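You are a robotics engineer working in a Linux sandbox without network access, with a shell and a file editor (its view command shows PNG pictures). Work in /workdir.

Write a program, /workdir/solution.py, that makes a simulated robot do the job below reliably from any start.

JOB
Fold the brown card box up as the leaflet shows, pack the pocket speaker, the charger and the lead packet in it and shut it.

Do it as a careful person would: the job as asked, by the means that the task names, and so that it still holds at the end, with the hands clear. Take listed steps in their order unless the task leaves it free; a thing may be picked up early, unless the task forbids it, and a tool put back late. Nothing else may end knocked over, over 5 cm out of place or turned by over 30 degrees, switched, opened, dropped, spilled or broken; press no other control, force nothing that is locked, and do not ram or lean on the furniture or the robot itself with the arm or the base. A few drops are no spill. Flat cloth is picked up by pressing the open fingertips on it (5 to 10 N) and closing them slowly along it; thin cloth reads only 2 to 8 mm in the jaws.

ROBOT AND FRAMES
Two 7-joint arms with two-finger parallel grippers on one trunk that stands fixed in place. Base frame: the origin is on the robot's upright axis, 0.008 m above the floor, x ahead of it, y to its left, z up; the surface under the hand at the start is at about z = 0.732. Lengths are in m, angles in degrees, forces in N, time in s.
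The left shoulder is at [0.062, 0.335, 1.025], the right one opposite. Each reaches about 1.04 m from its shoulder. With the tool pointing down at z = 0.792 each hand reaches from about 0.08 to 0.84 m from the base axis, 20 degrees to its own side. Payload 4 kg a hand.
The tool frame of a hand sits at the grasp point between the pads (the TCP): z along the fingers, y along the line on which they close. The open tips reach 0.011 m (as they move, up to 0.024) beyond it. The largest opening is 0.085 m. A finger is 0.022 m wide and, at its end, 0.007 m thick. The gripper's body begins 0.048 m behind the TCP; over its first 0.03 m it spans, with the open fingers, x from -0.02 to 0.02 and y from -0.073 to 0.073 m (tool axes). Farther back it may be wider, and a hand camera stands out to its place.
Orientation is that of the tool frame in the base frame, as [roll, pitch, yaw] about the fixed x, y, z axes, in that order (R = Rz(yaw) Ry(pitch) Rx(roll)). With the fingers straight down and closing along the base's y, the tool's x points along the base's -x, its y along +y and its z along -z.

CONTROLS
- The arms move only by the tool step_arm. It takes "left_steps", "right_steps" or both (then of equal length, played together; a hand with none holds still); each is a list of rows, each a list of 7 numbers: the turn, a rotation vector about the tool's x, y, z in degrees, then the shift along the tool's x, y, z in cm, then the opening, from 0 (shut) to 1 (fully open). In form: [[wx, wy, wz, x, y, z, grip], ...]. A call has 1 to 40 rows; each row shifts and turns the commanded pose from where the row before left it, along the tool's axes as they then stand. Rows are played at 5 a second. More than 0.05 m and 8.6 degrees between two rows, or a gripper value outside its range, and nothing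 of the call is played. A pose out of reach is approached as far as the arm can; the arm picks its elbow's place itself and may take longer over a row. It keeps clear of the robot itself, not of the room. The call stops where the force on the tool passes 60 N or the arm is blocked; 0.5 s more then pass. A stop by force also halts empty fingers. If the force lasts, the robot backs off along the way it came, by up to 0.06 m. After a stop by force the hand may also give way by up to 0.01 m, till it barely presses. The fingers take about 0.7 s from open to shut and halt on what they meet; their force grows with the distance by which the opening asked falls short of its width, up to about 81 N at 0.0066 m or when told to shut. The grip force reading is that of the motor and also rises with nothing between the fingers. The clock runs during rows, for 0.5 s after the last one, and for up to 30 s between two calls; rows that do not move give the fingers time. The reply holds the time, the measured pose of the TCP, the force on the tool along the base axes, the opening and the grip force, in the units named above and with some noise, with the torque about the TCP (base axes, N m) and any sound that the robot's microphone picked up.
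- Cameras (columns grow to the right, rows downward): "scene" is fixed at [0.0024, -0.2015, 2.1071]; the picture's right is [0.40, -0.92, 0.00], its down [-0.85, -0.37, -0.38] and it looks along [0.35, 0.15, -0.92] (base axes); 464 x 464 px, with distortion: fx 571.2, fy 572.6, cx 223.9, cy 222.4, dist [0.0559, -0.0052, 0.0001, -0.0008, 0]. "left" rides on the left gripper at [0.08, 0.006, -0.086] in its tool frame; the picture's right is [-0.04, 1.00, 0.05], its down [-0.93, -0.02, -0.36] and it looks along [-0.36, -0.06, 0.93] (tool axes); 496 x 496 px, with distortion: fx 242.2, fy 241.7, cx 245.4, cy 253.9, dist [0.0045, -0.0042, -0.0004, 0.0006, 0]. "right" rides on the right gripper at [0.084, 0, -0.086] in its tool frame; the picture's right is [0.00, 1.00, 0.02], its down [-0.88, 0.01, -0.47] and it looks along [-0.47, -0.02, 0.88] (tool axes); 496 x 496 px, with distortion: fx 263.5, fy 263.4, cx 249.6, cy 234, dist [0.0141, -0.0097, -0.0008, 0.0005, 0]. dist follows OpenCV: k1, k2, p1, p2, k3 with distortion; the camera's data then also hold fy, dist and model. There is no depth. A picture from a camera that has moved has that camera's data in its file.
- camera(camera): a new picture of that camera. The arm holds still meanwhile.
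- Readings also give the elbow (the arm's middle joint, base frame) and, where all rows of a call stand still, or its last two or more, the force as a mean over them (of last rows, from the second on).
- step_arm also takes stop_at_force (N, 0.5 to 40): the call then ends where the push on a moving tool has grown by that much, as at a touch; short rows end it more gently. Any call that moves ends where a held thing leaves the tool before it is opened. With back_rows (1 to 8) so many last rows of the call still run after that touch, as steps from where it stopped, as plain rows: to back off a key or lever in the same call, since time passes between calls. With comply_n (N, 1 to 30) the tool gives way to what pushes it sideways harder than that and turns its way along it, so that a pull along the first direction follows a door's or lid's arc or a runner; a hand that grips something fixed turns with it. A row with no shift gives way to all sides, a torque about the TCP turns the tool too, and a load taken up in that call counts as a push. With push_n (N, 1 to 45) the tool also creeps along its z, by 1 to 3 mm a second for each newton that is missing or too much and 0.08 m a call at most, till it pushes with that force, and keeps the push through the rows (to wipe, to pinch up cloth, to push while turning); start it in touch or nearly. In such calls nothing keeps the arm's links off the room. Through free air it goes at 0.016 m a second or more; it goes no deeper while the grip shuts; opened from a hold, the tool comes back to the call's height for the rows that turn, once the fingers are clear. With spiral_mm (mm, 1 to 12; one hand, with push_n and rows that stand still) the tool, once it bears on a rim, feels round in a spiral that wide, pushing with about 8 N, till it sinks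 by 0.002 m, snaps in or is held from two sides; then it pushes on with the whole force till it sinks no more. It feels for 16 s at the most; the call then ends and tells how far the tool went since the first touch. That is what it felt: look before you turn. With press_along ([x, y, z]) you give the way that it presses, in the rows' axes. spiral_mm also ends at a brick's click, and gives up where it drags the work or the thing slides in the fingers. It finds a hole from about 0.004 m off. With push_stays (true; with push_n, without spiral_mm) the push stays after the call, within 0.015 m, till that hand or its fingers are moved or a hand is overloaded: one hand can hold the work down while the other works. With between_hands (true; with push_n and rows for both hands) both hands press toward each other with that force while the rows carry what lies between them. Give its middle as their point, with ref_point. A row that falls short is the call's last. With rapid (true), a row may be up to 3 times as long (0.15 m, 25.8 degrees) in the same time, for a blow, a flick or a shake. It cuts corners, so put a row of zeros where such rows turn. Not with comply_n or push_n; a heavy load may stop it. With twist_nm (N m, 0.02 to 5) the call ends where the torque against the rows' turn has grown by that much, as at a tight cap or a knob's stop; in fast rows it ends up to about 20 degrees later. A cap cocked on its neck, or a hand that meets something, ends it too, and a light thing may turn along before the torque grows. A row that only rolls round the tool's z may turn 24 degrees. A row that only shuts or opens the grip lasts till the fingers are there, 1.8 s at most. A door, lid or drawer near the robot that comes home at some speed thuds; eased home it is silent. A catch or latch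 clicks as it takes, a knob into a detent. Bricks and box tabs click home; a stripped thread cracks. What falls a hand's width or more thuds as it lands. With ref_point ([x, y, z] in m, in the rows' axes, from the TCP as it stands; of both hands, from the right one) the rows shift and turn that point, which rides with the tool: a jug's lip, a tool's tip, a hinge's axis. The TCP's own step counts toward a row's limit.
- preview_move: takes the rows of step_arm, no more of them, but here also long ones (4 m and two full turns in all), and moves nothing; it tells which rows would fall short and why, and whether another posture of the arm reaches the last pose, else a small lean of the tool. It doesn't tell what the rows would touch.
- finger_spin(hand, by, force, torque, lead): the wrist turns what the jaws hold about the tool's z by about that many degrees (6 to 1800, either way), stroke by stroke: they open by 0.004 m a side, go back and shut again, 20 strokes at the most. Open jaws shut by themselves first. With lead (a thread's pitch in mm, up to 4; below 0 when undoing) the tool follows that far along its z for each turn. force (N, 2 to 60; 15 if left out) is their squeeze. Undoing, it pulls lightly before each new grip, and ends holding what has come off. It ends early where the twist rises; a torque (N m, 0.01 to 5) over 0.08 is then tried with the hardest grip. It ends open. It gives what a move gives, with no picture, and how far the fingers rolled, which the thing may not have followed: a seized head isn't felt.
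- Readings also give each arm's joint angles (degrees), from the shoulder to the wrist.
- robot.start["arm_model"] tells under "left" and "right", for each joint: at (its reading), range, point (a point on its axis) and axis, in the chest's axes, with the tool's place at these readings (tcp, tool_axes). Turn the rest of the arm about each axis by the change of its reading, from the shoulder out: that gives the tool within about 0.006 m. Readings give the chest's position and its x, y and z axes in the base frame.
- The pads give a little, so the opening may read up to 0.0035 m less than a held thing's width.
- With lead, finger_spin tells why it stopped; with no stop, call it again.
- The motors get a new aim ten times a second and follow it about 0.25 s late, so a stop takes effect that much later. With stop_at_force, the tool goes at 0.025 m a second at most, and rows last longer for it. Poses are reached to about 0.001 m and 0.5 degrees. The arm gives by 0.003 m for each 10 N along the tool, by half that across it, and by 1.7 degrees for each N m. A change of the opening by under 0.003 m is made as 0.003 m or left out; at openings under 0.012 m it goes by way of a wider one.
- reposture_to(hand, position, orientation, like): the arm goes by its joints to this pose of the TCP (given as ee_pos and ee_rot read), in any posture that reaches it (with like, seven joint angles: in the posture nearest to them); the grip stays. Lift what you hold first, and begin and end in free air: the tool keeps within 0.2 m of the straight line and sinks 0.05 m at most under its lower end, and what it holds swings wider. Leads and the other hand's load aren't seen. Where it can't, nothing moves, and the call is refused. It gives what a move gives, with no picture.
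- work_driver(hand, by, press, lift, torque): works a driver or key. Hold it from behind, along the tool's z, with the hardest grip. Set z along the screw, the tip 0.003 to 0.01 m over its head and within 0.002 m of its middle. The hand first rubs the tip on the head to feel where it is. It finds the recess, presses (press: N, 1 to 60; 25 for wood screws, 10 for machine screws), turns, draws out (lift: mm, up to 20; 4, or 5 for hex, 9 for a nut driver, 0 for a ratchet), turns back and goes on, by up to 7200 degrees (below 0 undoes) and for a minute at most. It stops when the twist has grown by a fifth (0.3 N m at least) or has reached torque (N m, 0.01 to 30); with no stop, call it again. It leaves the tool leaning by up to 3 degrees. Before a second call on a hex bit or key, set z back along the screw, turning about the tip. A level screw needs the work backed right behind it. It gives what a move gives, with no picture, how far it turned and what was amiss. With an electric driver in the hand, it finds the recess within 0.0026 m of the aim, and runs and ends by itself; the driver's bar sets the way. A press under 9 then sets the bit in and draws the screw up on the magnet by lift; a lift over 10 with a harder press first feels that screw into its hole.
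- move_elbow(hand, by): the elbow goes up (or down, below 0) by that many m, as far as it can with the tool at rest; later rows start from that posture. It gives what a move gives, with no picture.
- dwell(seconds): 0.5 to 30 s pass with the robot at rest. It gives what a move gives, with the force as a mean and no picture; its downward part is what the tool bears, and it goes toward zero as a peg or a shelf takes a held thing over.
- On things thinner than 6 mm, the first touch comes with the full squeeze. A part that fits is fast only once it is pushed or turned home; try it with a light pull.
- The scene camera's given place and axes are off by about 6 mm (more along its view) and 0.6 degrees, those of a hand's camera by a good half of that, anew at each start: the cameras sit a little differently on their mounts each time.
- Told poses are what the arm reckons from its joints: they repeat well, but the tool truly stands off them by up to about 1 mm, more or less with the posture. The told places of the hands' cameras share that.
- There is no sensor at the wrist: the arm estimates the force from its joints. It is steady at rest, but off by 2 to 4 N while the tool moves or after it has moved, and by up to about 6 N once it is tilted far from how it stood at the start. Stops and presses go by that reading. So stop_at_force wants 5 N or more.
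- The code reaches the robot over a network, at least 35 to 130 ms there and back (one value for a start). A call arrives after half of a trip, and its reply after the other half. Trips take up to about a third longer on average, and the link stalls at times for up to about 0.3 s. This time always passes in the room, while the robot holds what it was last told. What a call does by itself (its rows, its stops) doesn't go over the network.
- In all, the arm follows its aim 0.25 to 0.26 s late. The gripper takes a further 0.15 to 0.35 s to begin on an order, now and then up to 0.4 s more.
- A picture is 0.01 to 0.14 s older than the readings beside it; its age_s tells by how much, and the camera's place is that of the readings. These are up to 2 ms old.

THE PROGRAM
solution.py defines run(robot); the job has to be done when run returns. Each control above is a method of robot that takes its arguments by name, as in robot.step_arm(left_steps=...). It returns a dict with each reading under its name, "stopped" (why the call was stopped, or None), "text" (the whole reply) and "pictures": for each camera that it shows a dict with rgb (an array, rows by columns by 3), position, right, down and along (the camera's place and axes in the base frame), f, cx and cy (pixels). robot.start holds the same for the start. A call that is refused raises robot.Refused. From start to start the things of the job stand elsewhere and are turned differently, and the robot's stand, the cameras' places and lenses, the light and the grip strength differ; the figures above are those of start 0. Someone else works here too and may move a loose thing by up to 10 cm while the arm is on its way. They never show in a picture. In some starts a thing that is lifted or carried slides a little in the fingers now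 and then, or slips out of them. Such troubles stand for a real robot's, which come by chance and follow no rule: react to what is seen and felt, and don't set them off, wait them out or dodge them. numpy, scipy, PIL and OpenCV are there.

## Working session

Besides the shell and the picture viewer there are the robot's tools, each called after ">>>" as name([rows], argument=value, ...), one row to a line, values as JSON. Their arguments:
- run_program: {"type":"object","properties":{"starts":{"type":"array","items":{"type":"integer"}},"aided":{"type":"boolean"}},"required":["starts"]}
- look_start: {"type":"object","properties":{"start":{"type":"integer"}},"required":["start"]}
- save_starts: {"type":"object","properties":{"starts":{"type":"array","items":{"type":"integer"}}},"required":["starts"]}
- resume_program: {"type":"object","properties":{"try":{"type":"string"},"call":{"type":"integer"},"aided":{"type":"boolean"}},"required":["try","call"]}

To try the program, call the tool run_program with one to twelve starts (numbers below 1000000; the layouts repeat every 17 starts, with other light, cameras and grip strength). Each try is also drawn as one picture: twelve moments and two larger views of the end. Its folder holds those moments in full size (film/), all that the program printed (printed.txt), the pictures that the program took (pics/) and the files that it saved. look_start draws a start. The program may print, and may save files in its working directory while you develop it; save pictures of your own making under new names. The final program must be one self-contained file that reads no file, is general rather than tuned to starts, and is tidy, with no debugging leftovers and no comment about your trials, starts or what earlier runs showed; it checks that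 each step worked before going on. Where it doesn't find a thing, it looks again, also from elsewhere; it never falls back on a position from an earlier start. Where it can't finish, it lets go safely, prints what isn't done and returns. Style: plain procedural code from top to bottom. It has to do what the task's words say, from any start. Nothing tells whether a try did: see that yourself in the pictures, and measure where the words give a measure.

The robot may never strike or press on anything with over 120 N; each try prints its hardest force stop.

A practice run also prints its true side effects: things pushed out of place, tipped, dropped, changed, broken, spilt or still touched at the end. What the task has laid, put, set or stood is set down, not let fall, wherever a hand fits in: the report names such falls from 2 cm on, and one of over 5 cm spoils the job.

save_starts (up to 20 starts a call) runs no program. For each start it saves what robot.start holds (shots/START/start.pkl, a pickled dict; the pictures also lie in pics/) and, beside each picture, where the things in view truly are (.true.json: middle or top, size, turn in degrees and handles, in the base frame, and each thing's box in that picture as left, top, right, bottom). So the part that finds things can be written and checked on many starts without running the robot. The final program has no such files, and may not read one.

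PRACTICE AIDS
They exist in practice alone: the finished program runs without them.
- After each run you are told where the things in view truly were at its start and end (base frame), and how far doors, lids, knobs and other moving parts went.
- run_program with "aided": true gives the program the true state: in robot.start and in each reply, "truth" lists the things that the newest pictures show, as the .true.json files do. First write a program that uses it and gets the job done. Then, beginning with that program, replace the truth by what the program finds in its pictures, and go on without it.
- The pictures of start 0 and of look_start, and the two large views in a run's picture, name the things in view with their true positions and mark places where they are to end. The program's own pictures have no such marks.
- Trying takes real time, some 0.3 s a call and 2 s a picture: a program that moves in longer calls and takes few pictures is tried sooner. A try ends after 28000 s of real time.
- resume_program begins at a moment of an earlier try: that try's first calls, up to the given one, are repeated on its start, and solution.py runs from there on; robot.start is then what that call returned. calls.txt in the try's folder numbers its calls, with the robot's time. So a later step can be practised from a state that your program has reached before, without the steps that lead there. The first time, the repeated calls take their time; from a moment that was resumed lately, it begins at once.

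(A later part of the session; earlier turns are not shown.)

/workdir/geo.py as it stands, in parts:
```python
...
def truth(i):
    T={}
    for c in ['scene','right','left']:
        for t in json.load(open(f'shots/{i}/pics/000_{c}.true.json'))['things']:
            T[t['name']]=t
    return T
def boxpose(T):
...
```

>>> run_program(starts=[16], aided=true)

```text
start 16: the program ran to its end; ended at 36 s after 29 calls; force stops 0; side effects: the hand isn't clear of speaker box; picture: runs/002_start16/film.png
truly, at the start (base frame, m): brown card box middle [0.505, 0.029, 0.738], turned -89.0 degrees; pocket speaker middle [0.451, 0.19, 0.747], turned -172.0 degrees; brown card box inside top [0.507, 0.029, 0.74], turned -89.0 degrees; charger middle [0.567, 0.191, 0.747], turned 15.0 degrees; lead packet middle [0.544, -0.208, 0.745], turned -114.0 degrees; brown card box right side middle [0.506, -0.08, 0.738], turned to 0.0 degrees (shut 90.0, open 0.0); brown card box right back ear middle [0.585, -0.079, 0.738], turned to 0.0 degrees (shut 90.0, open 0.0); brown card box right front ear middle [0.424, -0.08, 0.738], turned to -0.0 degrees (shut 90.0, open 0.0); brown card box right lid wing middle [0.662, -0.067, 0.738], turned to 0.0 degrees (shut 90.0, open 0.0); leaflet middle [0.786, -0.306, 0.869], turned -82.0 degrees; brown card box back wall middle [0.584, 0.03, 0.738], turned to -0.0 degrees (shut 90.0, open 0.0); brown card box front wall middle [0.426, 0.029, 0.738], turned to -0.0 degrees (shut 90.0, open 0.0); brown card box left side middle [0.504, 0.139, 0.738], turned to 0.0 degrees (shut 90.0, open 0.0); brown card box left front ear middle [0.422, 0.138, 0.738], turned to -0.0 degrees (shut 90.0, open 0.0); brown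 card box wall top middle [0.4, 0.028, 0.738], turned to -0.0 degrees (shut 90.0, open 0.0); brown card box inner wall middle [0.374, 0.028, 0.738], turned to 0.0 degrees (shut 90.0, open 0.0)
truly, at the end (base frame, m): brown card box middle [0.505, 0.029, 0.738], turned -89.0 degrees; pocket speaker middle [0.451, 0.19, 0.747], turned -172.0 degrees; brown card box inside top [0.507, 0.029, 0.74], turned -89.0 degrees; charger middle [0.567, 0.191, 0.747], turned 15.0 degrees; lead packet middle [0.544, -0.208, 0.745], turned -114.0 degrees; brown card box back wall middle [0.584, 0.03, 0.738], turned to 0.0 degrees (shut 90.0, open 0.0); brown card box front wall middle [0.426, 0.029, 0.738], turned to -0.0 degrees (shut 90.0, open 0.0); brown card box wall top middle [0.4, 0.028, 0.738], turned to 0.0 degrees (shut 90.0, open 0.0); brown card box left side middle [0.504, 0.139, 0.738], turned to 0.0 degrees (shut 90.0, open 0.0); brown card box right side middle [0.506, -0.08, 0.738], turned to 0.0 degrees (shut 90.0, open 0.0); brown card box inner wall middle [0.374, 0.028, 0.738], turned to 0.0 degrees (shut 90.0, open 0.0); brown card box left back ear middle [0.583, 0.139, 0.738], turned to 0.0 degrees (shut 90.0, open 0.0); brown card box right back ear middle [0.585, -0.079, 0.738], turned to 0.0 degrees (shut 90.0, open 0.0); brown card box left front ear middle [0.422, 0.138, 0.738], turned to -0.0 degrees (shut 90.0, open 0.0); brown card box right front ear middle [0.424, -0.08, 0.738], turned to -0.0 degrees (shut 90.0, open 0.0); brown card box lid middle [0.658, 0.031, 0.738], turned to -0.0 degrees (shut 90.0, open 0.0)
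truly, parts that move: brown card box right side turns from 90 (shut) to 0 (open) degrees: 0 at the start, 0 to 0 on the way, 0 at the end; brown card box right back ear turns from 90 (shut) to 0 (open) degrees: 0 at the start, 0 to 0 on the way, 0 at the end; brown card box right front ear turns from 90 (shut) to 0 (open) degrees: -0 at the start, -0 to -0 on the way, -0 at the end; brown card box right lid wing turns from 90 (shut) to 0 (open) degrees: 0 at the start, 0 to 0 on the way, 0 at the end; brown card box back wall turns from 90 (shut) to 0 (open) degrees: -0 at the start, -0 to -0 on the way, 0 at the end; brown card box front wall turns from 90 (shut) to 0 (open) degrees: -0 at the start, -0 to -0 on the way, -0 at the end; brown card box left side turns from 90 (shut) to 0 (open) degrees: 0 at the start, 0 to 0 on the way, 0 at the end; brown card box left front ear turns from 90 (shut) to 0 (open) degrees: -0 at the start, -0 to -0 on the way, -0 at the end
e': [0.567, 0.191, 0.747], 'size': [0.032, 0.043, 0.02], 'yaw': 15.0, 'tilt': 0, 'foot_top_z': [0.737, 0.757]}, {'name': 'lead packet', 'centre': [0.544, -0.208, 0.745], 'size': [0.036, 0.064, 0.018], 'yaw': -114.0, 'tilt': 0, 'foot_top_z': [0.737, 0.754]}, {'name': 'brown card box back wall', 'centre': [0.584, 0.03, 0.738], 'moves': 'turns', 'axis': [0.01, -1.0, 0.0], 'pivot': [0.562, 0.03, 0.738], 'now': 0.0, 'shut_open': [90.0, 0.0]}, {'name': 'brown card box front wall', 'centre': [0.426, 0.029, 0.738], 'moves': 'turns', 'axis': [-0.01, 1.0, 0.0], 'pivot': [0.448, 0.029, 0.738], 'now': -0.0, 'shut_open': [90.0, 0.0]}, {'name': 'brown card box wall top', 'centre': [0.4, 0.028, 0.738], 'moves': 'turns', 'axis': [-0.01, 1.0, 0.0], 'pivot': [0.403, 0.028, 0.738], 'now': 0.0, 'shut_open': [90.0, 0.0]},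 {'name': 'brown card box left side', 'centre': [0.504, 0.139, 0.738], 'moves': 'turns', 'axis': [1.0, 0.01, 0.0], 'pivot': [0.504, 0.116, 0.738], 'now': 0.0, 'shut_open': [90.0, 0.0]}, {'name': 'brown card box right side', 'centre': [0.506, -0.08, 0.738], 'moves': 'turns', 'axis': [-1.0, -0.01, 0.0], 'pivot': [0.506, -0.057, 0.738], 'now': 0.0, 'shut_open': [90.0, 0.0]}, {'name': 'brown card box inner wall', 'centre': [0.374, 0.028, 0.738], 'handles': [[0.36, 0.028, 0.738]], 'moves': 'turns', 'axis': [-0.01, 1.0, 0.0], 'pivot': [0.397, 0.028, 0.738], 'now': 0.0, 'shut_open': [90.0, 0.0]}, {'name': 'brown card box left back ear', 'centre': [0.583, 0.139, 0.738], 'handles': [[0.602, 0.13, 0.738]], 'moves': 'turns', 'axis': [0.01, -1.0, 0.0], 'pivot': [0.557, 0.14, 0.738], 'now': 0.0, 'shut_open': [90.0, 0.0]}, {'name': 'brown card box right back ear', 'centre': [0.585, -0.079, 0.738], 'handles': [[0.604, -0.074, 0.738]], 'moves': 'turns', 'axis': [0.01, -1.0, 0.0], 'pivot': [0.559, -0.08, 0.738], 'now': 0.0, 'shut_open': [90.0, 0.0]}, {'name': 'brown card box left front ear', 'centre': [0.422, 0.138, 0.738], 'handles': [[0.4, 0.128, 0.738]], 'moves': 'turns', 'axis': [-0.01, 1.0, 0.0], 'pivot': [0.451, 0.139, 0.738], 'now': -0.0, 'shut_open': [90.0, 0.0]}, {'name': 'brown card box right front ear', 'centre': [0.424, -0.08, 0.738], 'handles': [[0.402, -0.076, 0.738]], 'moves': 'turns', 'axis': [-0.01, 1.0, 0.0], 'pivot': [0.453, -0.081, 0.738], 'now': -0.0, 'shut_open': [90.0, 0.0]}, {'name': 'brown card box lid', 'centre': [0.658, 0.031, 0.738], 'moves': 'turns', 'axis': [0.01, -1.0, 0.0], 'pivot': [0.607, 0.031, 0.738], 'now': -0.0, 'shut_open': [90.0, 0.0]}]
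```

```bash
cd /workdir && ls -R runs/002_start16 | head -80; cut -c1-400 runs/002_start16/printed.txt; cat runs/002_start16/calls.txt | cut -c1-300
```

```text
runs/002_start16:
calls.txt
film
film.png
pics
printed.txt
solution.py

runs/002_start16/film:
00_0s.png
01_5s.png
02_5s.png
03_11s.png
04_18s.png
05_24s.png
06_24s.png
07_30s.png
08_35s.png
09_36s.png
10_36s.png
11_36s.png

runs/002_start16/pics:
000_left.json
000_left.png
000_right.json
000_right.png
000_scene.json
000_scene.png
002_right.json
002_right.png
004_right.json
004_right.png
007_right.json
007_right.png
009_right.json
009_right.png
014_right.json
014_right.png
016_right.json
016_right.png
019_right.json
019_right.png
021_right.json
021_right.png
034_right.json
034_right.png
035_scene.json
035_scene.png
['Refused', 'start']
clock: 2.1
left_ee_pos: [0.4663, 0.2785, 1.054]
left_ee_rot: [-180.0, 0.0, 179.9]
left_force: [0.0, 0.2, -0.8]
left_wrist_torque: [-0.01, 0.02, -0.04]
left_grip_width: 0.0853
left_grasp_force: 0.1
left_joint angles: [-39.1, 31.8, -76.2, 87.0, 30.9, 85.4, 142.5]
left_elbow: [0.2211, 0.4741, 1.386]
right_ee_pos: [0.6194, -0.2003, 1.0698]
right_ee_rot: [-179.9, 50.2, 179.9]
right_force: [-1.8, 2.0, 1.4]
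right_wrist_torque: [-0.4, -0.21, -0.22]
right_grip_width: 0.0853
right_grasp_force: 0.1
right_joint angles: [3.5, 12.7, -22.2, 110.6, 69.3, 24.1, 99.4]
right_elbow: [0.1502, -0.3299, 1.436]
right joints allow a turn about the tool's z of: [360.0, -80.0]
chest position: [0.0001, -0.0, 1.0249]
chest axes: [[1.0, 0.0, 0.0], [0.0, 1.0, 0.0], [0.0, 0.0, 1.0]] dict_keys(['stopped', 'text', 'clock', 'left_ee_pos', 'left_ee_rot', 'left_force', 'left_wrist_torque', 'left_grip_width', 'left_grasp_force', 'left_joint angles', 'left_elbow', 'right_ee_pos', 'right_ee_rot', 'right_force', 'right_wrist_torque', 'right_grip_width', 'right_grasp_force', 'right_joint angles', 'right_elbow', "right join
taken dict_keys(['stopped', 'text', 'taken', 'truth', 'pictures']) 1.579801321029663
clock: 20.3
left_ee_pos: [0.4996, 0.4501, 1.0598]
left_ee_rot: [180.0, 0.0, 179.9]
left_force: [0.6, 1.3, -1.9]
left_wrist_torque: [-0.08, 0.17, -0.06]
left_grip_width: 0.0853
left_grasp_force: 0.0
left_joint angles: [-54.5, 38.2, -75.4, 77.4, 36.7, 91.2, 163.7]
left_elbow: [0.2, 0.5439, 1.3589]
right_ee_pos: [0.5051, 0.0296, 0.8003]
right_ee_rot: [179.9, 0.1, 179.9]
right_force: [0.6, 0.7, 2.1]
right_wrist_torque: [-0.07, -0.13, -0.12]
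right_grip_width: 0.0
right_grasp_force: 29.1
right_joint angles: [21.7, 54.6, -33.8, 76.4, 32.2, 58.3, 118.8]
right_elbow: [0.3789, -0.2101, 1.271]
right joints allow a turn about the tool's z of: [350.0, -70.0]
chest position: [0.0001, -0.0, 1.0249]
chest axes: [[1.0, 0.0, 0.0], [0.0, 1.0, 0.0], [0.0, 0.0, 1.0]]
stopped stopped in row 16 (right hand): the force on the tool changed by as much as was asked; the commanded pose now lies on the row's line, as far along as the tool got
clock: 24.2
left_ee_pos: [0.4996, 0.4501, 1.0599]
left_ee_rot: [180.0, 0.0, 179.9]
left_force: [0.4, 1.5, -1.8]
left_wrist_torque: [-0.08, 0.18, -0.03]
left_grip_width: 0.0853
left_grasp_force: 0.0
left_joint angles: [-54.5, 38.2, -75.4, 77.4, 36.8, 91.1, 163.7]
left_elbow: [0.2, 0.5439, 1.3589]
right_ee_pos: [0.5049, 0.0301, 0.763]
right_ee_rot: [179.9, -0.2, 180.0]
right_force: [0.4, 0.5, 1.5]
right_wrist_torque: [0.0, 0.01, -0.02]
right_grip_width: 0.0
right_grasp_force: 25.8
right_joint angles: [22.2, 57.8, -32.5, 77.2, 33.7, 54.6, 117.9]
right_elbow: [0.3902, -0.2021, 1.2521]
right joints allow a turn about the tool's z of: [350.0, -70.0]
chest position: [0.0001, -0.0, 1.0249]
chest axes: [[1.0, 0.0, 0.0], [0.0, 1.0, 0.0], [0.0, 0.0, 1.0]]
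stopped in row 16 (right hand): the force on the tool changed by as much as was asked; the commanded pose now lies on the row's line, as far along as the tool got
clock: 25.8
left_ee_pos: [0.4996, 0.4501, 1.0599]
left_ee_rot: [180.0, 0.0, 179.9]
left_force: [0.3, 1.1, -1.8]
left_mean force: [0.3, 1.31, -1.88]
left_wrist_torque: [-0.03, 0.16, -0.02]
left_grip_width: 0.0853
left_grasp_force: 0.1
left_joint angles: [-54.5, 38.2, -75.4, 77.4, 36.8, 91.1, 163.7]
left_elbow: [0.2, 0.5439, 1.3589]
right_ee_pos: [0.505, 0.0301, 0.7631]
right_ee_rot: [179.9, -0.1, 180.0]
right_force: [0.5, 0.5, 1.1]
right_mean force: [0.43, 0.47, 1.19]
right_wrist_torque: [0.0, 0.03, -0.02]
right_grip_width: 0.0
right_grasp_force: 25.8
right_joint angles: [22.2, 57.8, -32.5, 77.2, 33.7, 54.6, 117.9]
right_elbow: [0.3902, -0.2021, 1.2521]
chest position: [0.0001, -0.0, 1.0249]
chest axes: [[1.0, 0.0, 0.0], [0.0, 1.0, 0.0], [0.0, 0.0, 1.0]]
clock: 27.1
left_ee_pos: [0.4996, 0.4501, 1.0599]
left_ee_rot: [180.0, 0.0, 179.9]
left_force: [0.4, 1.1, -2.0]
left_mean force: [0.31, 1.28, -1.89]
left_wrist_torque: [-0.04, 0.17, -0.02]
left_grip_width: 0.0853
left_grasp_force: 0.1
left_joint angles: [-54.5, 38.2, -75.4, 77.4, 36.8, 91.1, 163.7]
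left_elbow: [0.2, 0.5439, 1.3589]
right_ee_pos: [0.505, 0.0301, 0.7631]
right_ee_rot: [179.9, -0.1, 180.0]
right_force: [0.5, 0.6, 1.1]
right_mean force: [0.5, 0.51, 1.09]
right_wrist_torque: [0.0, 0.02, -0.02]
right_grip_width: 0.0
right_grasp_force: 25.7
right_joint angles: [22.2, 57.8, -32.5, 77.2, 33.7, 54.6, 117.9]
right_elbow: [0.3902, -0.2021, 1.2521]
right joints allow a turn about the tool's z of: [350.0, -70.0]
chest position: [0.0001, -0.0, 1.0249]
chest axes: [[1.0, 0.0, 0.0], [0.0, 1.0, 0.0], [0.0, 0.0, 1.0]]
clock: 28.3
left_ee_pos: [0.4996, 0.4502, 1.0599]
left_ee_rot: [180.0, 0.0, 179.9]
left_force: [0.4, 1.3, -2.0]
left_mean force: [0.31, 1.26, -1.88]
left_wrist_torque: [-0.06, 0.16, -0.02]
left_grip_width: 0.0853
left_grasp_force: 0.0
left_joint angles: [-54.5, 38.2, -75.4, 77.4, 36.8, 91.1, 163.7]
left_elbow: [0.2, 0.5439, 1.3589]
right_ee_pos: [0.505, 0.0301, 0.7631]
right_ee_rot: [179.9, -0.1, 180.0]
right_force: [0.5, 0.5, 1.1]
right_mean force: [0.51, 0.54, 1.08]
right_wrist_torque: [0.01, 0.01, -0.02]
right_grip_width: 0.0
right_grasp_force: 26.0
right_joint angles: [22.2, 57.8, -32.5, 77.2, 33.7, 54.6, 117.9]
right_elbow: [0.3902, -0.2021, 1.2521]
right joints allow a turn about the tool's z of: [350.0, -70.0]
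chest position: [0.0001, -0.0, 1.0249]
chest axes: [[1.0, 0.0, 0.0], [0.0, 1.0, 0.0], [0.0, 0.0, 1.0]]
[0.5049, 0.03, 0.7641] [1.6, -0.1, 1.3]
[0.5051, 0.0299, 0.7653] [0.1, 0.8, 0.2]
[0.5051, 0.03, 0.7662] [0.4, 0.3, 0.7]
[0.5049, 0.0301, 0.7672] [0.5, 1.0, 1.0]
[0.5052, 0.0299, 0.7683] [0.0, 1.0, 0.9]
[{'name': 'brown card box', 'centre': [0.505, 0.029, 0.738], 'size': [0.173, 0.113, 0.003], 'yaw': -89.0, 'tilt': 0, 'foot_top_z': [0.737, 0.74]}, {'name': 'pocket speaker', 'centre': [0.451, 0.19, 0.747], 'size': [0.057, 0.057, 0.02], 'yaw': -172.0, 'tilt': 0, 'foot_top_z': [0.737, 0.757]}, {'name': 'brown card box inside', 'top': [0.507, 0.029, 0.74], 'size': [0.146, 0.076], 'yaw': -89.0}, {'nam
1 2.1 s step_arm
2 2.3 s camera
3 4.1 s step_arm
4 4.2 s camera
5 5.4 s step_arm
6 5.5 s camera
7 7.4 s step_arm
8 7.5 s camera
9 9.6 s step_arm
10 11.3 s step_arm
11 13.7 s step_arm
12 13.9 s camera
13 15.4 s step_arm
14 15.5 s camera
15 17.8 s step_arm
16 17.9 s camera
17 20.3 s step_arm
18 20.4 s camera
19 24.2 s step_arm
20 25.8 s dwell
21 27.1 s step_arm
22 28.3 s step_arm
23 29.7 s step_arm
24 31.1 s step_arm
25 32.5 s step_arm
26 34.0 s step_arm
27 35.4 s step_arm
28 35.5 s camera
29 35.7 s camera
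```

View /workdir/runs/002_start16/film.png

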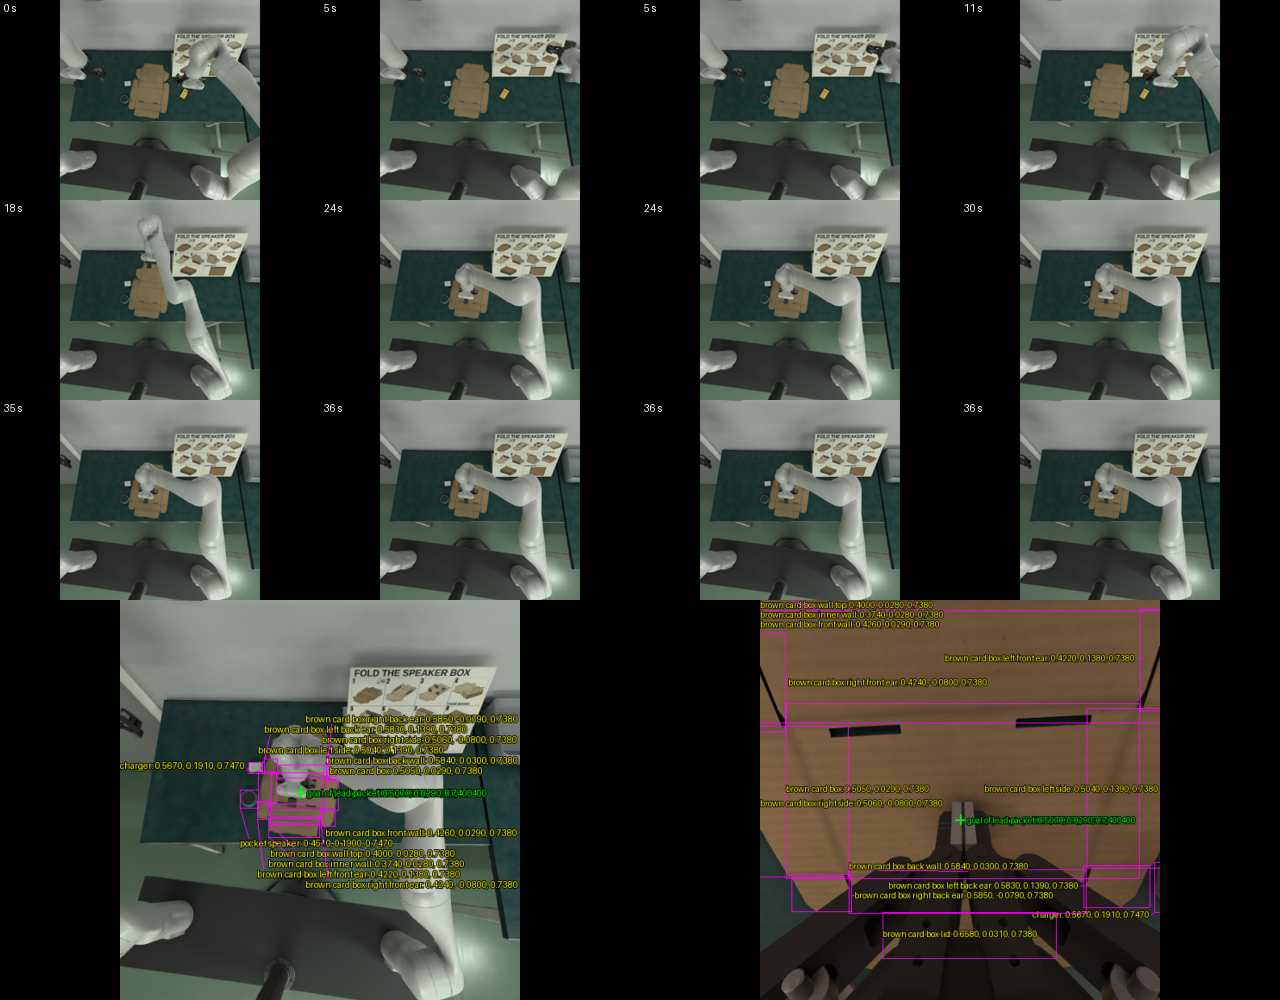

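```bash
cd /workdir && cat > mont.py <<'EOF'
import sys,glob,os
from PIL import Image, ImageDraw
# usage: mont.py out cols size rot files...
out,cols,size,rot=sys.argv[1],int(sys.argv[2]),int(sys.argv[3]),int(sys.argv[4])
fs=sys.argv[5:]
rows=(len(fs)+cols-1)//cols
M=Image.new('RGB',(cols*size,rows*size))
for k,f in enumerate(fs):
    im=Image.open(f).convert('RGB').rotate(rot).resize((size,size),Image.LANCZOS)
    ImageDraw.Draw(im).text((3,3),f.split('/')[1][:16]+' '+os.path.basename(f),fill=(255,255,0))
    M.paste(im,((k%cols)*size,(k//cols)*size))
M.save(out)
EOF
P=runs/002_start16/pics; python3 mont.py tmp/a.png 2 900 180 $P/002_right.png $P/004_right.png $P/007_right.png $P/009_right.png
```

```text
(no output)
```

View /workdir/tmp/a.png

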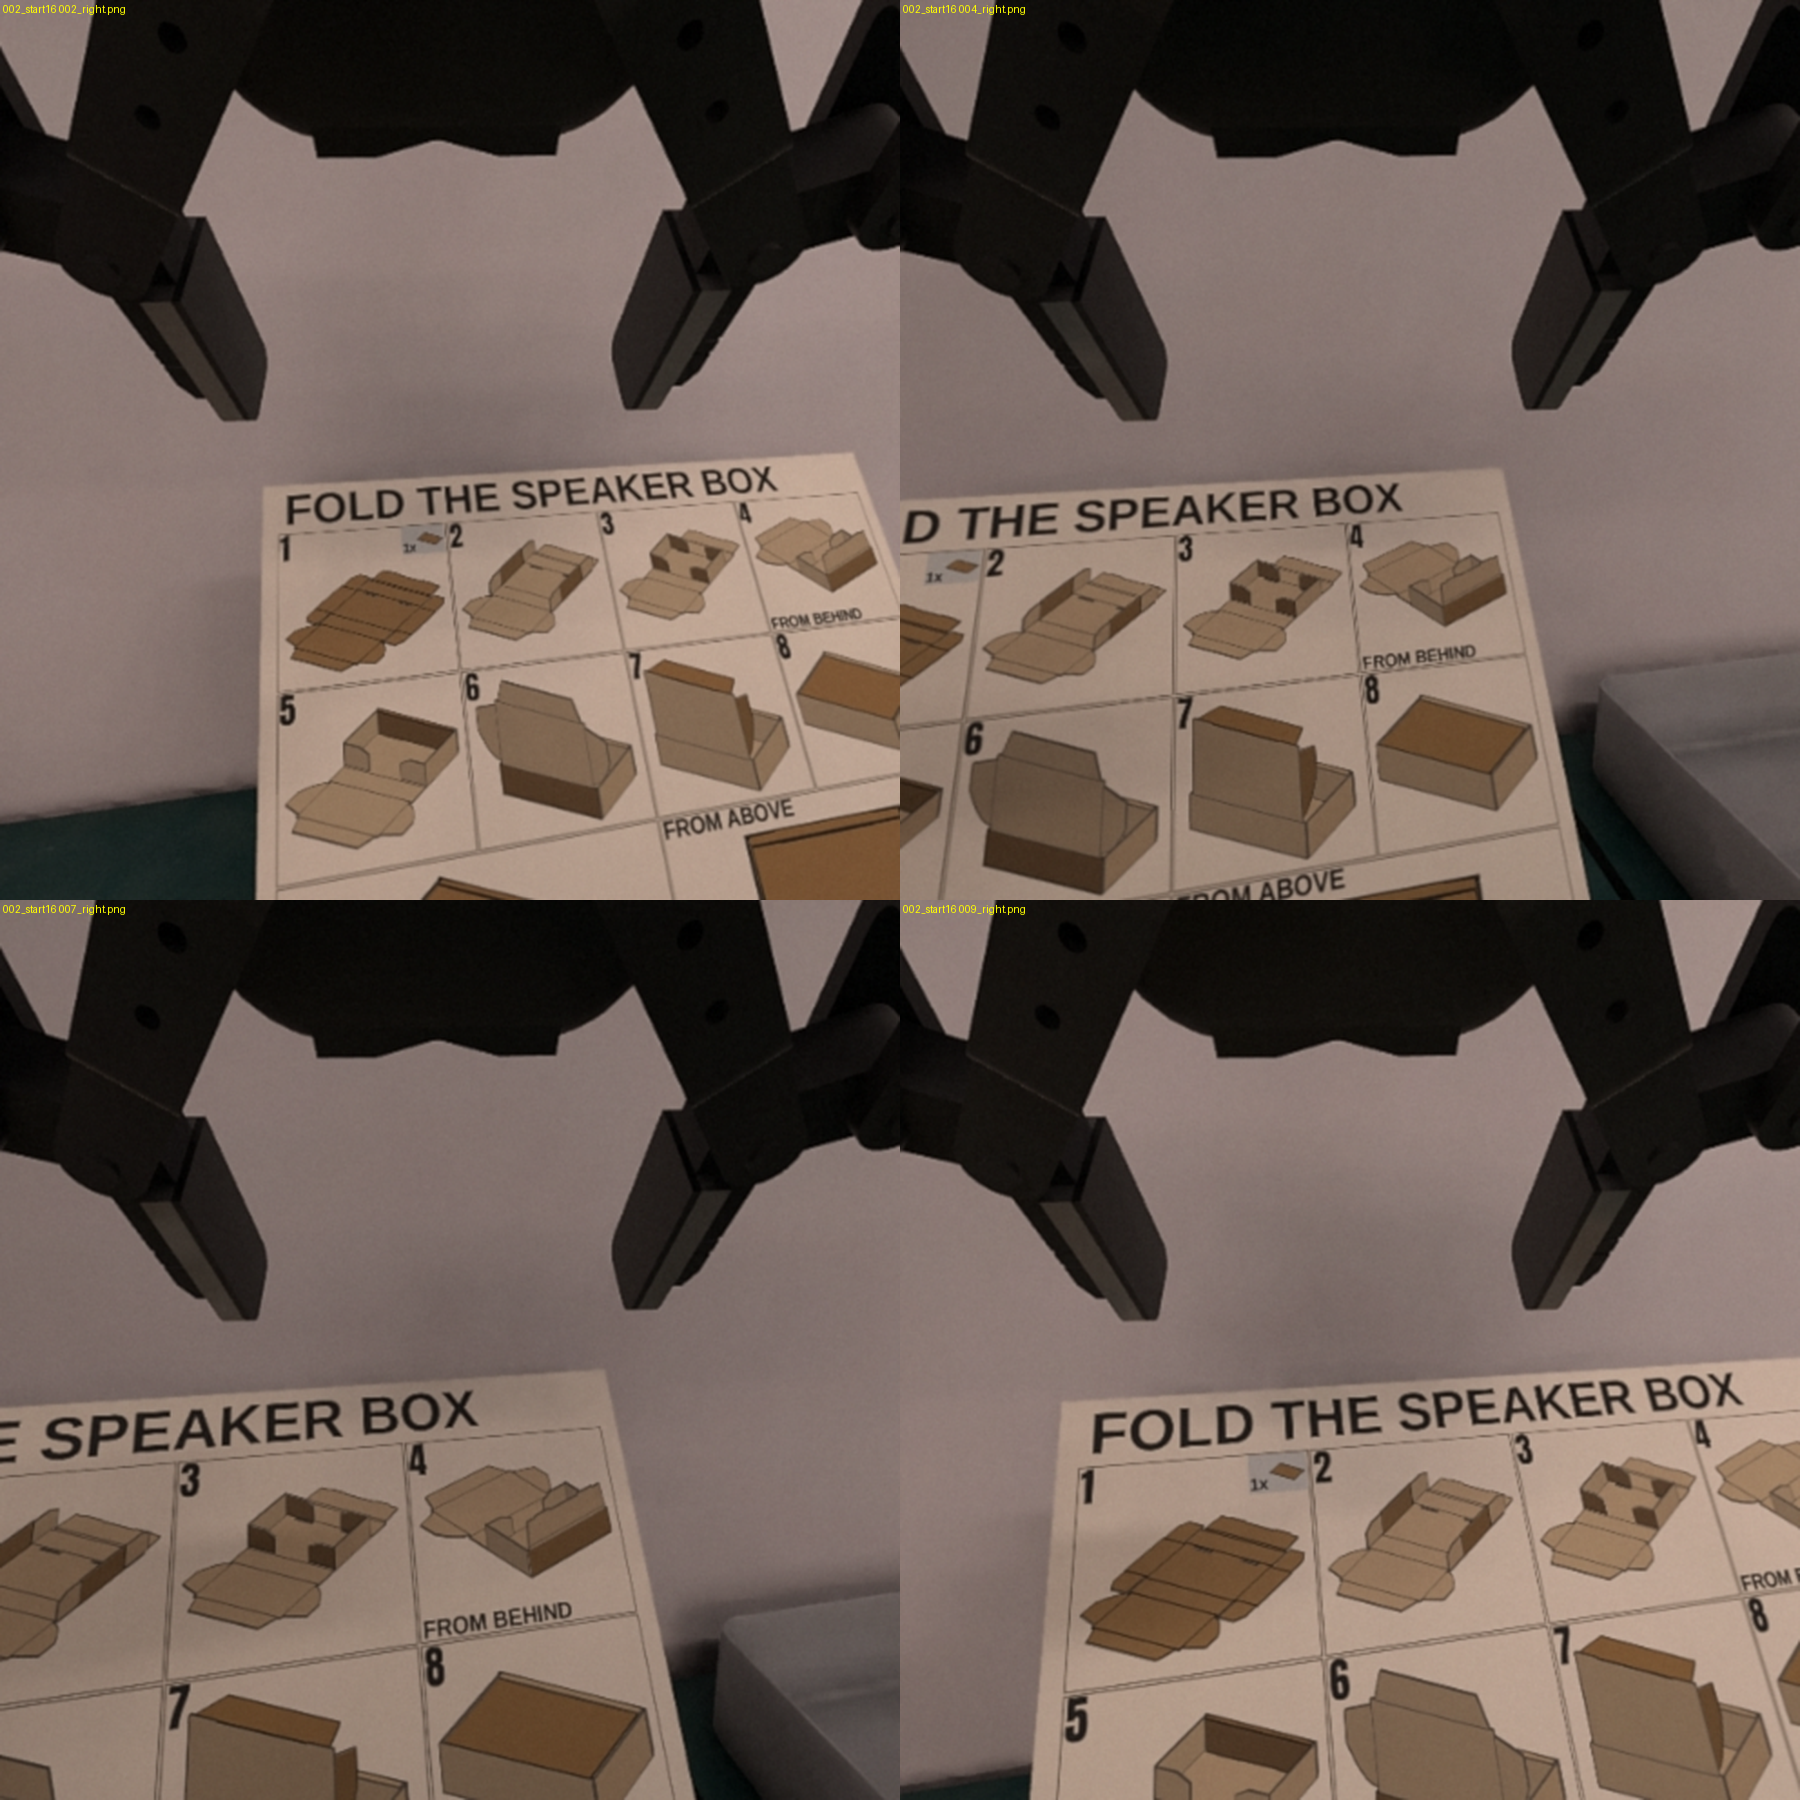

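```bash
cd /workdir && cat > vis.py <<'EOF'
import numpy as np, json, cv2
from PIL import Image
def load(path):
    d=json.load(open(path.replace('.png','.json')))
    d={k:(np.array(v) if isinstance(v,list) else v) for k,v in d.items()}
    d['rgb']=np.array(Image.open(path).convert('RGB'))
    return d
def project(pic,P):
    d=np.asarray(P,float)-pic['position']
    z=d@pic['along']; x=d@pic['right']/z; y=d@pic['down']/z
    k1,k2,p1,p2,k3=pic['dist']; r2=x*x+y*y
    s=1+k1*r2+k2*r2**2+k3*r2**3
    xd=x*s+2*p1*x*y+p2*(r2+2*x*x); yd=y*s+p1*(r2+2*y*y)+2*p2*x*y
    return np.stack([pic['f']*xd+pic['cx'],pic['fy']*yd+pic['cy']],-1)
def rect(pic,c,yaw,z,xr,yr,res):
    xs=np.arange(xr[0],xr[1],res); ys=np.arange(yr[1],yr[0],-res)
    X,Y=np.meshgrid(xs,ys)
    P=np.stack([c[0]+X*np.cos(yaw)-Y*np.sin(yaw),c[1]+X*np.sin(yaw)+Y*np.cos(yaw),np.full_like(X,z)],-1)
    uv=project(pic,P).astype(np.float32)
    return cv2.remap(pic['rgb'],uv[...,0],uv[...,1],cv2.INTER_CUBIC)
EOF
python3 -c "
from vis import *
from geo import *
c,yaw=boxpose(truth(16))
ims=[]
for n in ['014','016','019']:
    p=load(f'runs/002_start16/pics/{n}_right.png')
    im=rect(p,c,yaw,0.7395,(-0.15,0.15),(-0.17,0.26),0.0005)
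    for x in range(-140,150,20):
        cv2.line(im,(int((x+150)*2),0),(int((x+150)*2),8),(255,255,255)); cv2.putText(im,str(x),(int((x+150)*2)-12,20),0,0.3,(255,255,255))
    for y in range(-160,260,20):
        cv2.line(im,(0,int((260-y)*2)),(8,int((260-y)*2)),(255,255,255)); cv2.putText(im,str(y),(10,int((260-y)*2)),0,0.3,(255,255,255))
    ims.append(im)
Image.fromarray(np.hstack(ims)).save('tmp/a.png')
"
```

```text
(no output)
```

View /workdir/tmp/a.png

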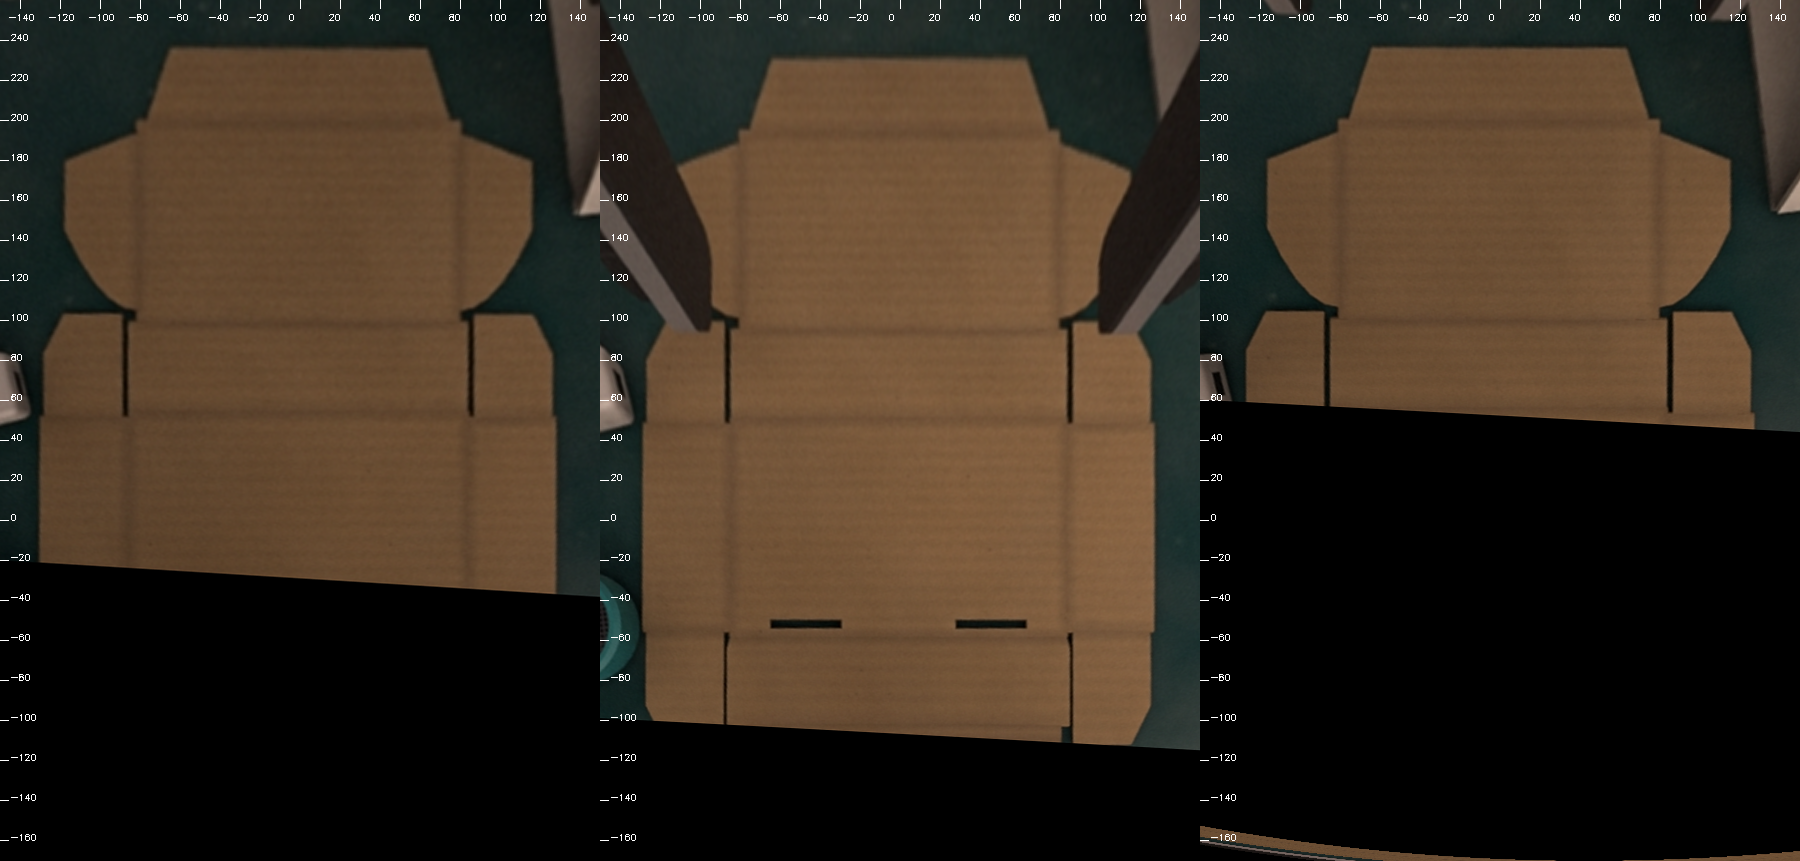

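```bash
cd /workdir && cat > dev/lib1.py <<'EOF'
import numpy as np, time
from scipy.spatial.transform import Rotation as Rot
S={}; CMD={}; BOX={}; TR={}
def Rz(a): return Rot.from_euler('z',a,degrees=True).as_matrix()
def Ry(a): return Rot.from_euler('y',a,degrees=True).as_matrix()
def Rx(a): return Rot.from_euler('x',a,degrees=True).as_matrix()
DOWN=np.diag([-1.,1,-1])
def note(r):
    for k,v in r.items():
        if k!='pictures': S[k]=v
    if r.get('truth'):
        TR.clear()
        for t in r['truth']: TR[t['name'].replace('brown card box ','')]=t
    for l in r['text'].split('\n'):
        if 'sound' in l or 'heard' in l: print('   SOUND',l)
    return r
def pose(h):
    return np.array(S[h+'_ee_pos']), Rot.from_euler('xyz',S[h+'_ee_rot'],degrees=True).as_matrix()
def sync(h):
    p,R=pose(h); CMD[h]=(p,R,CMD[h][2] if h in CMD else min(1,S[h+'_grip_width']/0.085))
def init(robot):
    S['robot']=robot; note(robot.start); sync('left'); sync('right')
def tiplen(g):
    w=g*0.085
    return 0.0235-0.0569+np.sqrt(0.0572**2-(w/2+0.0052)**2)*0.5+0.0569*0.5
def setbox(c,yaw,z):
    BOX['o']=np.array([c[0],c[1],z]); BOX['R']=Rz(yaw)
def W(p): return BOX['o']+BOX['R']@np.array(p,float)/1000
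def B(p): return BOX['R'].T@(np.array(p)-BOX['o'])*1000
def ori(cam,lean=0,toward=0):
    """box frame: camera side at azimuth cam, body leaning by lean toward azimuth toward"""
    return Rz(toward)@Ry(lean)@Rz(-toward)@Rz(cam-180)@DOWN
def wp(p,Rb,g,off=(0,0,0),step=40):
    """tip point (offset off in mm in tool frame from tip centre) at box point p (mm, z over table)"""
    R=BOX['R']@Rb
    return (W(p)-R@(np.array(off)/1000+[0,0,tiplen(g)]),R,g,step/1000)
def nrows(a,b):
    rv=Rot.from_matrix(a[1].T@b[1]).as_rotvec()
    return int(max(1,np.ceil(np.linalg.norm(b[0]-a[0])/b[3]-1e-6),np.ceil(np.degrees(np.linalg.norm(rv))/8)))
def move(left=None,right=None,**kw):
    paths={h:p for h,p in (('left',left),('right',right)) if p}
    rows={h:[] for h in paths}; cur={h:CMD[h] for h in paths}; trail={h:[] for h in paths}
    for i in range(max(len(p) for p in paths.values())):
        nxt={h:p[min(i,len(p)-1)] for h,p in paths.items()}
        n=max(nrows(cur[h],nxt[h]) for h in paths)
        for h in paths:
            (p0,R0,g0),(p1,R1,g1)=cur[h][:3],nxt[h][:3]
            rv=Rot.from_matrix(R0.T@R1).as_rotvec(); R=R0
            for k in range(1,n+1):
                g=g0+(g1-g0)*k/n
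                rows[h].append([float(x) for x in (*np.degrees(rv/n),*(R.T@(p1-p0)/n*100),min(1,max(0,g)))]); R=R@Rot.from_rotvec(rv/n).as_matrix()
                trail[h].append((p0+(p1-p0)*k/n,R,g))
        cur=nxt
    N=len(next(iter(rows.values())))
    for i in range(0,N,40):
        r=note(S['robot'].step_arm(**{h+'_steps':rows[h][i:i+40] for h in rows},**kw))
        for h in rows: CMD[h]=trail[h][min(N,i+40)-1]
        extra=[l for l in r['text'].split('\n') if not l.startswith(('clock','left_','right_','chest','left joints','right joints'))]
        if extra: print('   >>',extra)
        if r['stopped']:
            for h in rows: sync(h)
            break
    return r
SH={'right side':'RS','left side':'LS','right front ear':'RFE','left front ear':'LFE','right back ear':'RBE','left back ear':'LBE','front wall':'FW','wall top':'WT','inner wall':'IW','back wall':'BW','lid':'LID','right lid wing':'RW','left lid wing':'LW','lid flap':'FL'}
def st(tag='',hs=('left','right')):
    s=f"{S['clock']:6.1f} {tag:14s}"
    for h in hs:
        p,R=pose(h); g=S[h+'_grip_width']/0.085
        s+=f" {h[0]}:{B(p+R@[0,0,tiplen(g)]).round(1)} e{(BOX['R'].T@(CMD[h][0]-p)*1000).round(1)} F{(BOX['R'].T@np.array(S[h+'_force'])).round(1)} w{g*85:.1f}"
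    s+=' | '+' '.join(f"{v}{TR[k]['now']:.0f}" for k,v in SH.items() if k in TR)
    b=TR.get('brown card box')
    if b: s+=f" box{B(b['centre']).round(0)} {b['yaw']} t{b['tilt']}"
    print(s)
def cam(c): 
    return note(S['robot'].camera(camera=c))['pictures'][c]
def dwell(s): note(S['robot'].dwell(seconds=s))
np.set_printoptions(suppress=True,linewidth=200)
EOF
cat dev/lib1.py > solution.py; cat >> solution.py <<'EOF'
def run(robot):
    init(robot)
    setbox((0.505,0.0293),-89.4,0.7366)
    RL=ori(180,15,180)
    RR=ori(-90,12,0)   # tool y = box -x
    move(left=[wp((-60,0,120),RL,0)],right=[wp((140,0,120),RR,1,(0,-42.5,0))])
    move(left=[wp((-50,0,15),RL,0)],right=[wp((140,0,15),RR,1,(0,-42.5,0))])
    st('above')
    move(left=[wp((-50,0,-5),RL,0,step=2)],stop_at_force=5); st('touch')
    z=B(CMD['left'][0]+CMD['left'][1]@[0,0,tiplen(0)])[2]
    move(left=[wp((-50,0,z-4),RL,0,step=2)]); st('press')
    dwell(1); st('dwell')
    move(left=[wp((-50,0,z-4),RL,0,step=2)]); st('again')
    move(right=[wp((140,0,-8),RR,1,(0,-42.5,0),step=2)],stop_at_force=5); st('touch')
    z=B(CMD['right'][0]+CMD['right'][1]@[0,-0.0425,tiplen(1)])[2]; print('z',z)
    z+=0.3
    move(right=[wp((135,0,z),RR,1,(0,-42.5,0),step=2)]); st('135')
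    cam('right')
    for x in (133,132,131,130.5):
        move(right=[wp((x,0,z),RR,1,(0,-42.5,0),step=2)]); st(str(x),['right'])
    for a in (5,10,20,30,40):
        r=43.8
        move(right=[wp((86.5+r*np.cos(np.radians(a)),0,z+r*np.sin(np.radians(a))),RR,1,(0,-42.5,0),step=2)]); st('a'+str(a),['right'])
    cam('right'); cam('left'); st()
EOF
```

```text
(no output)
```

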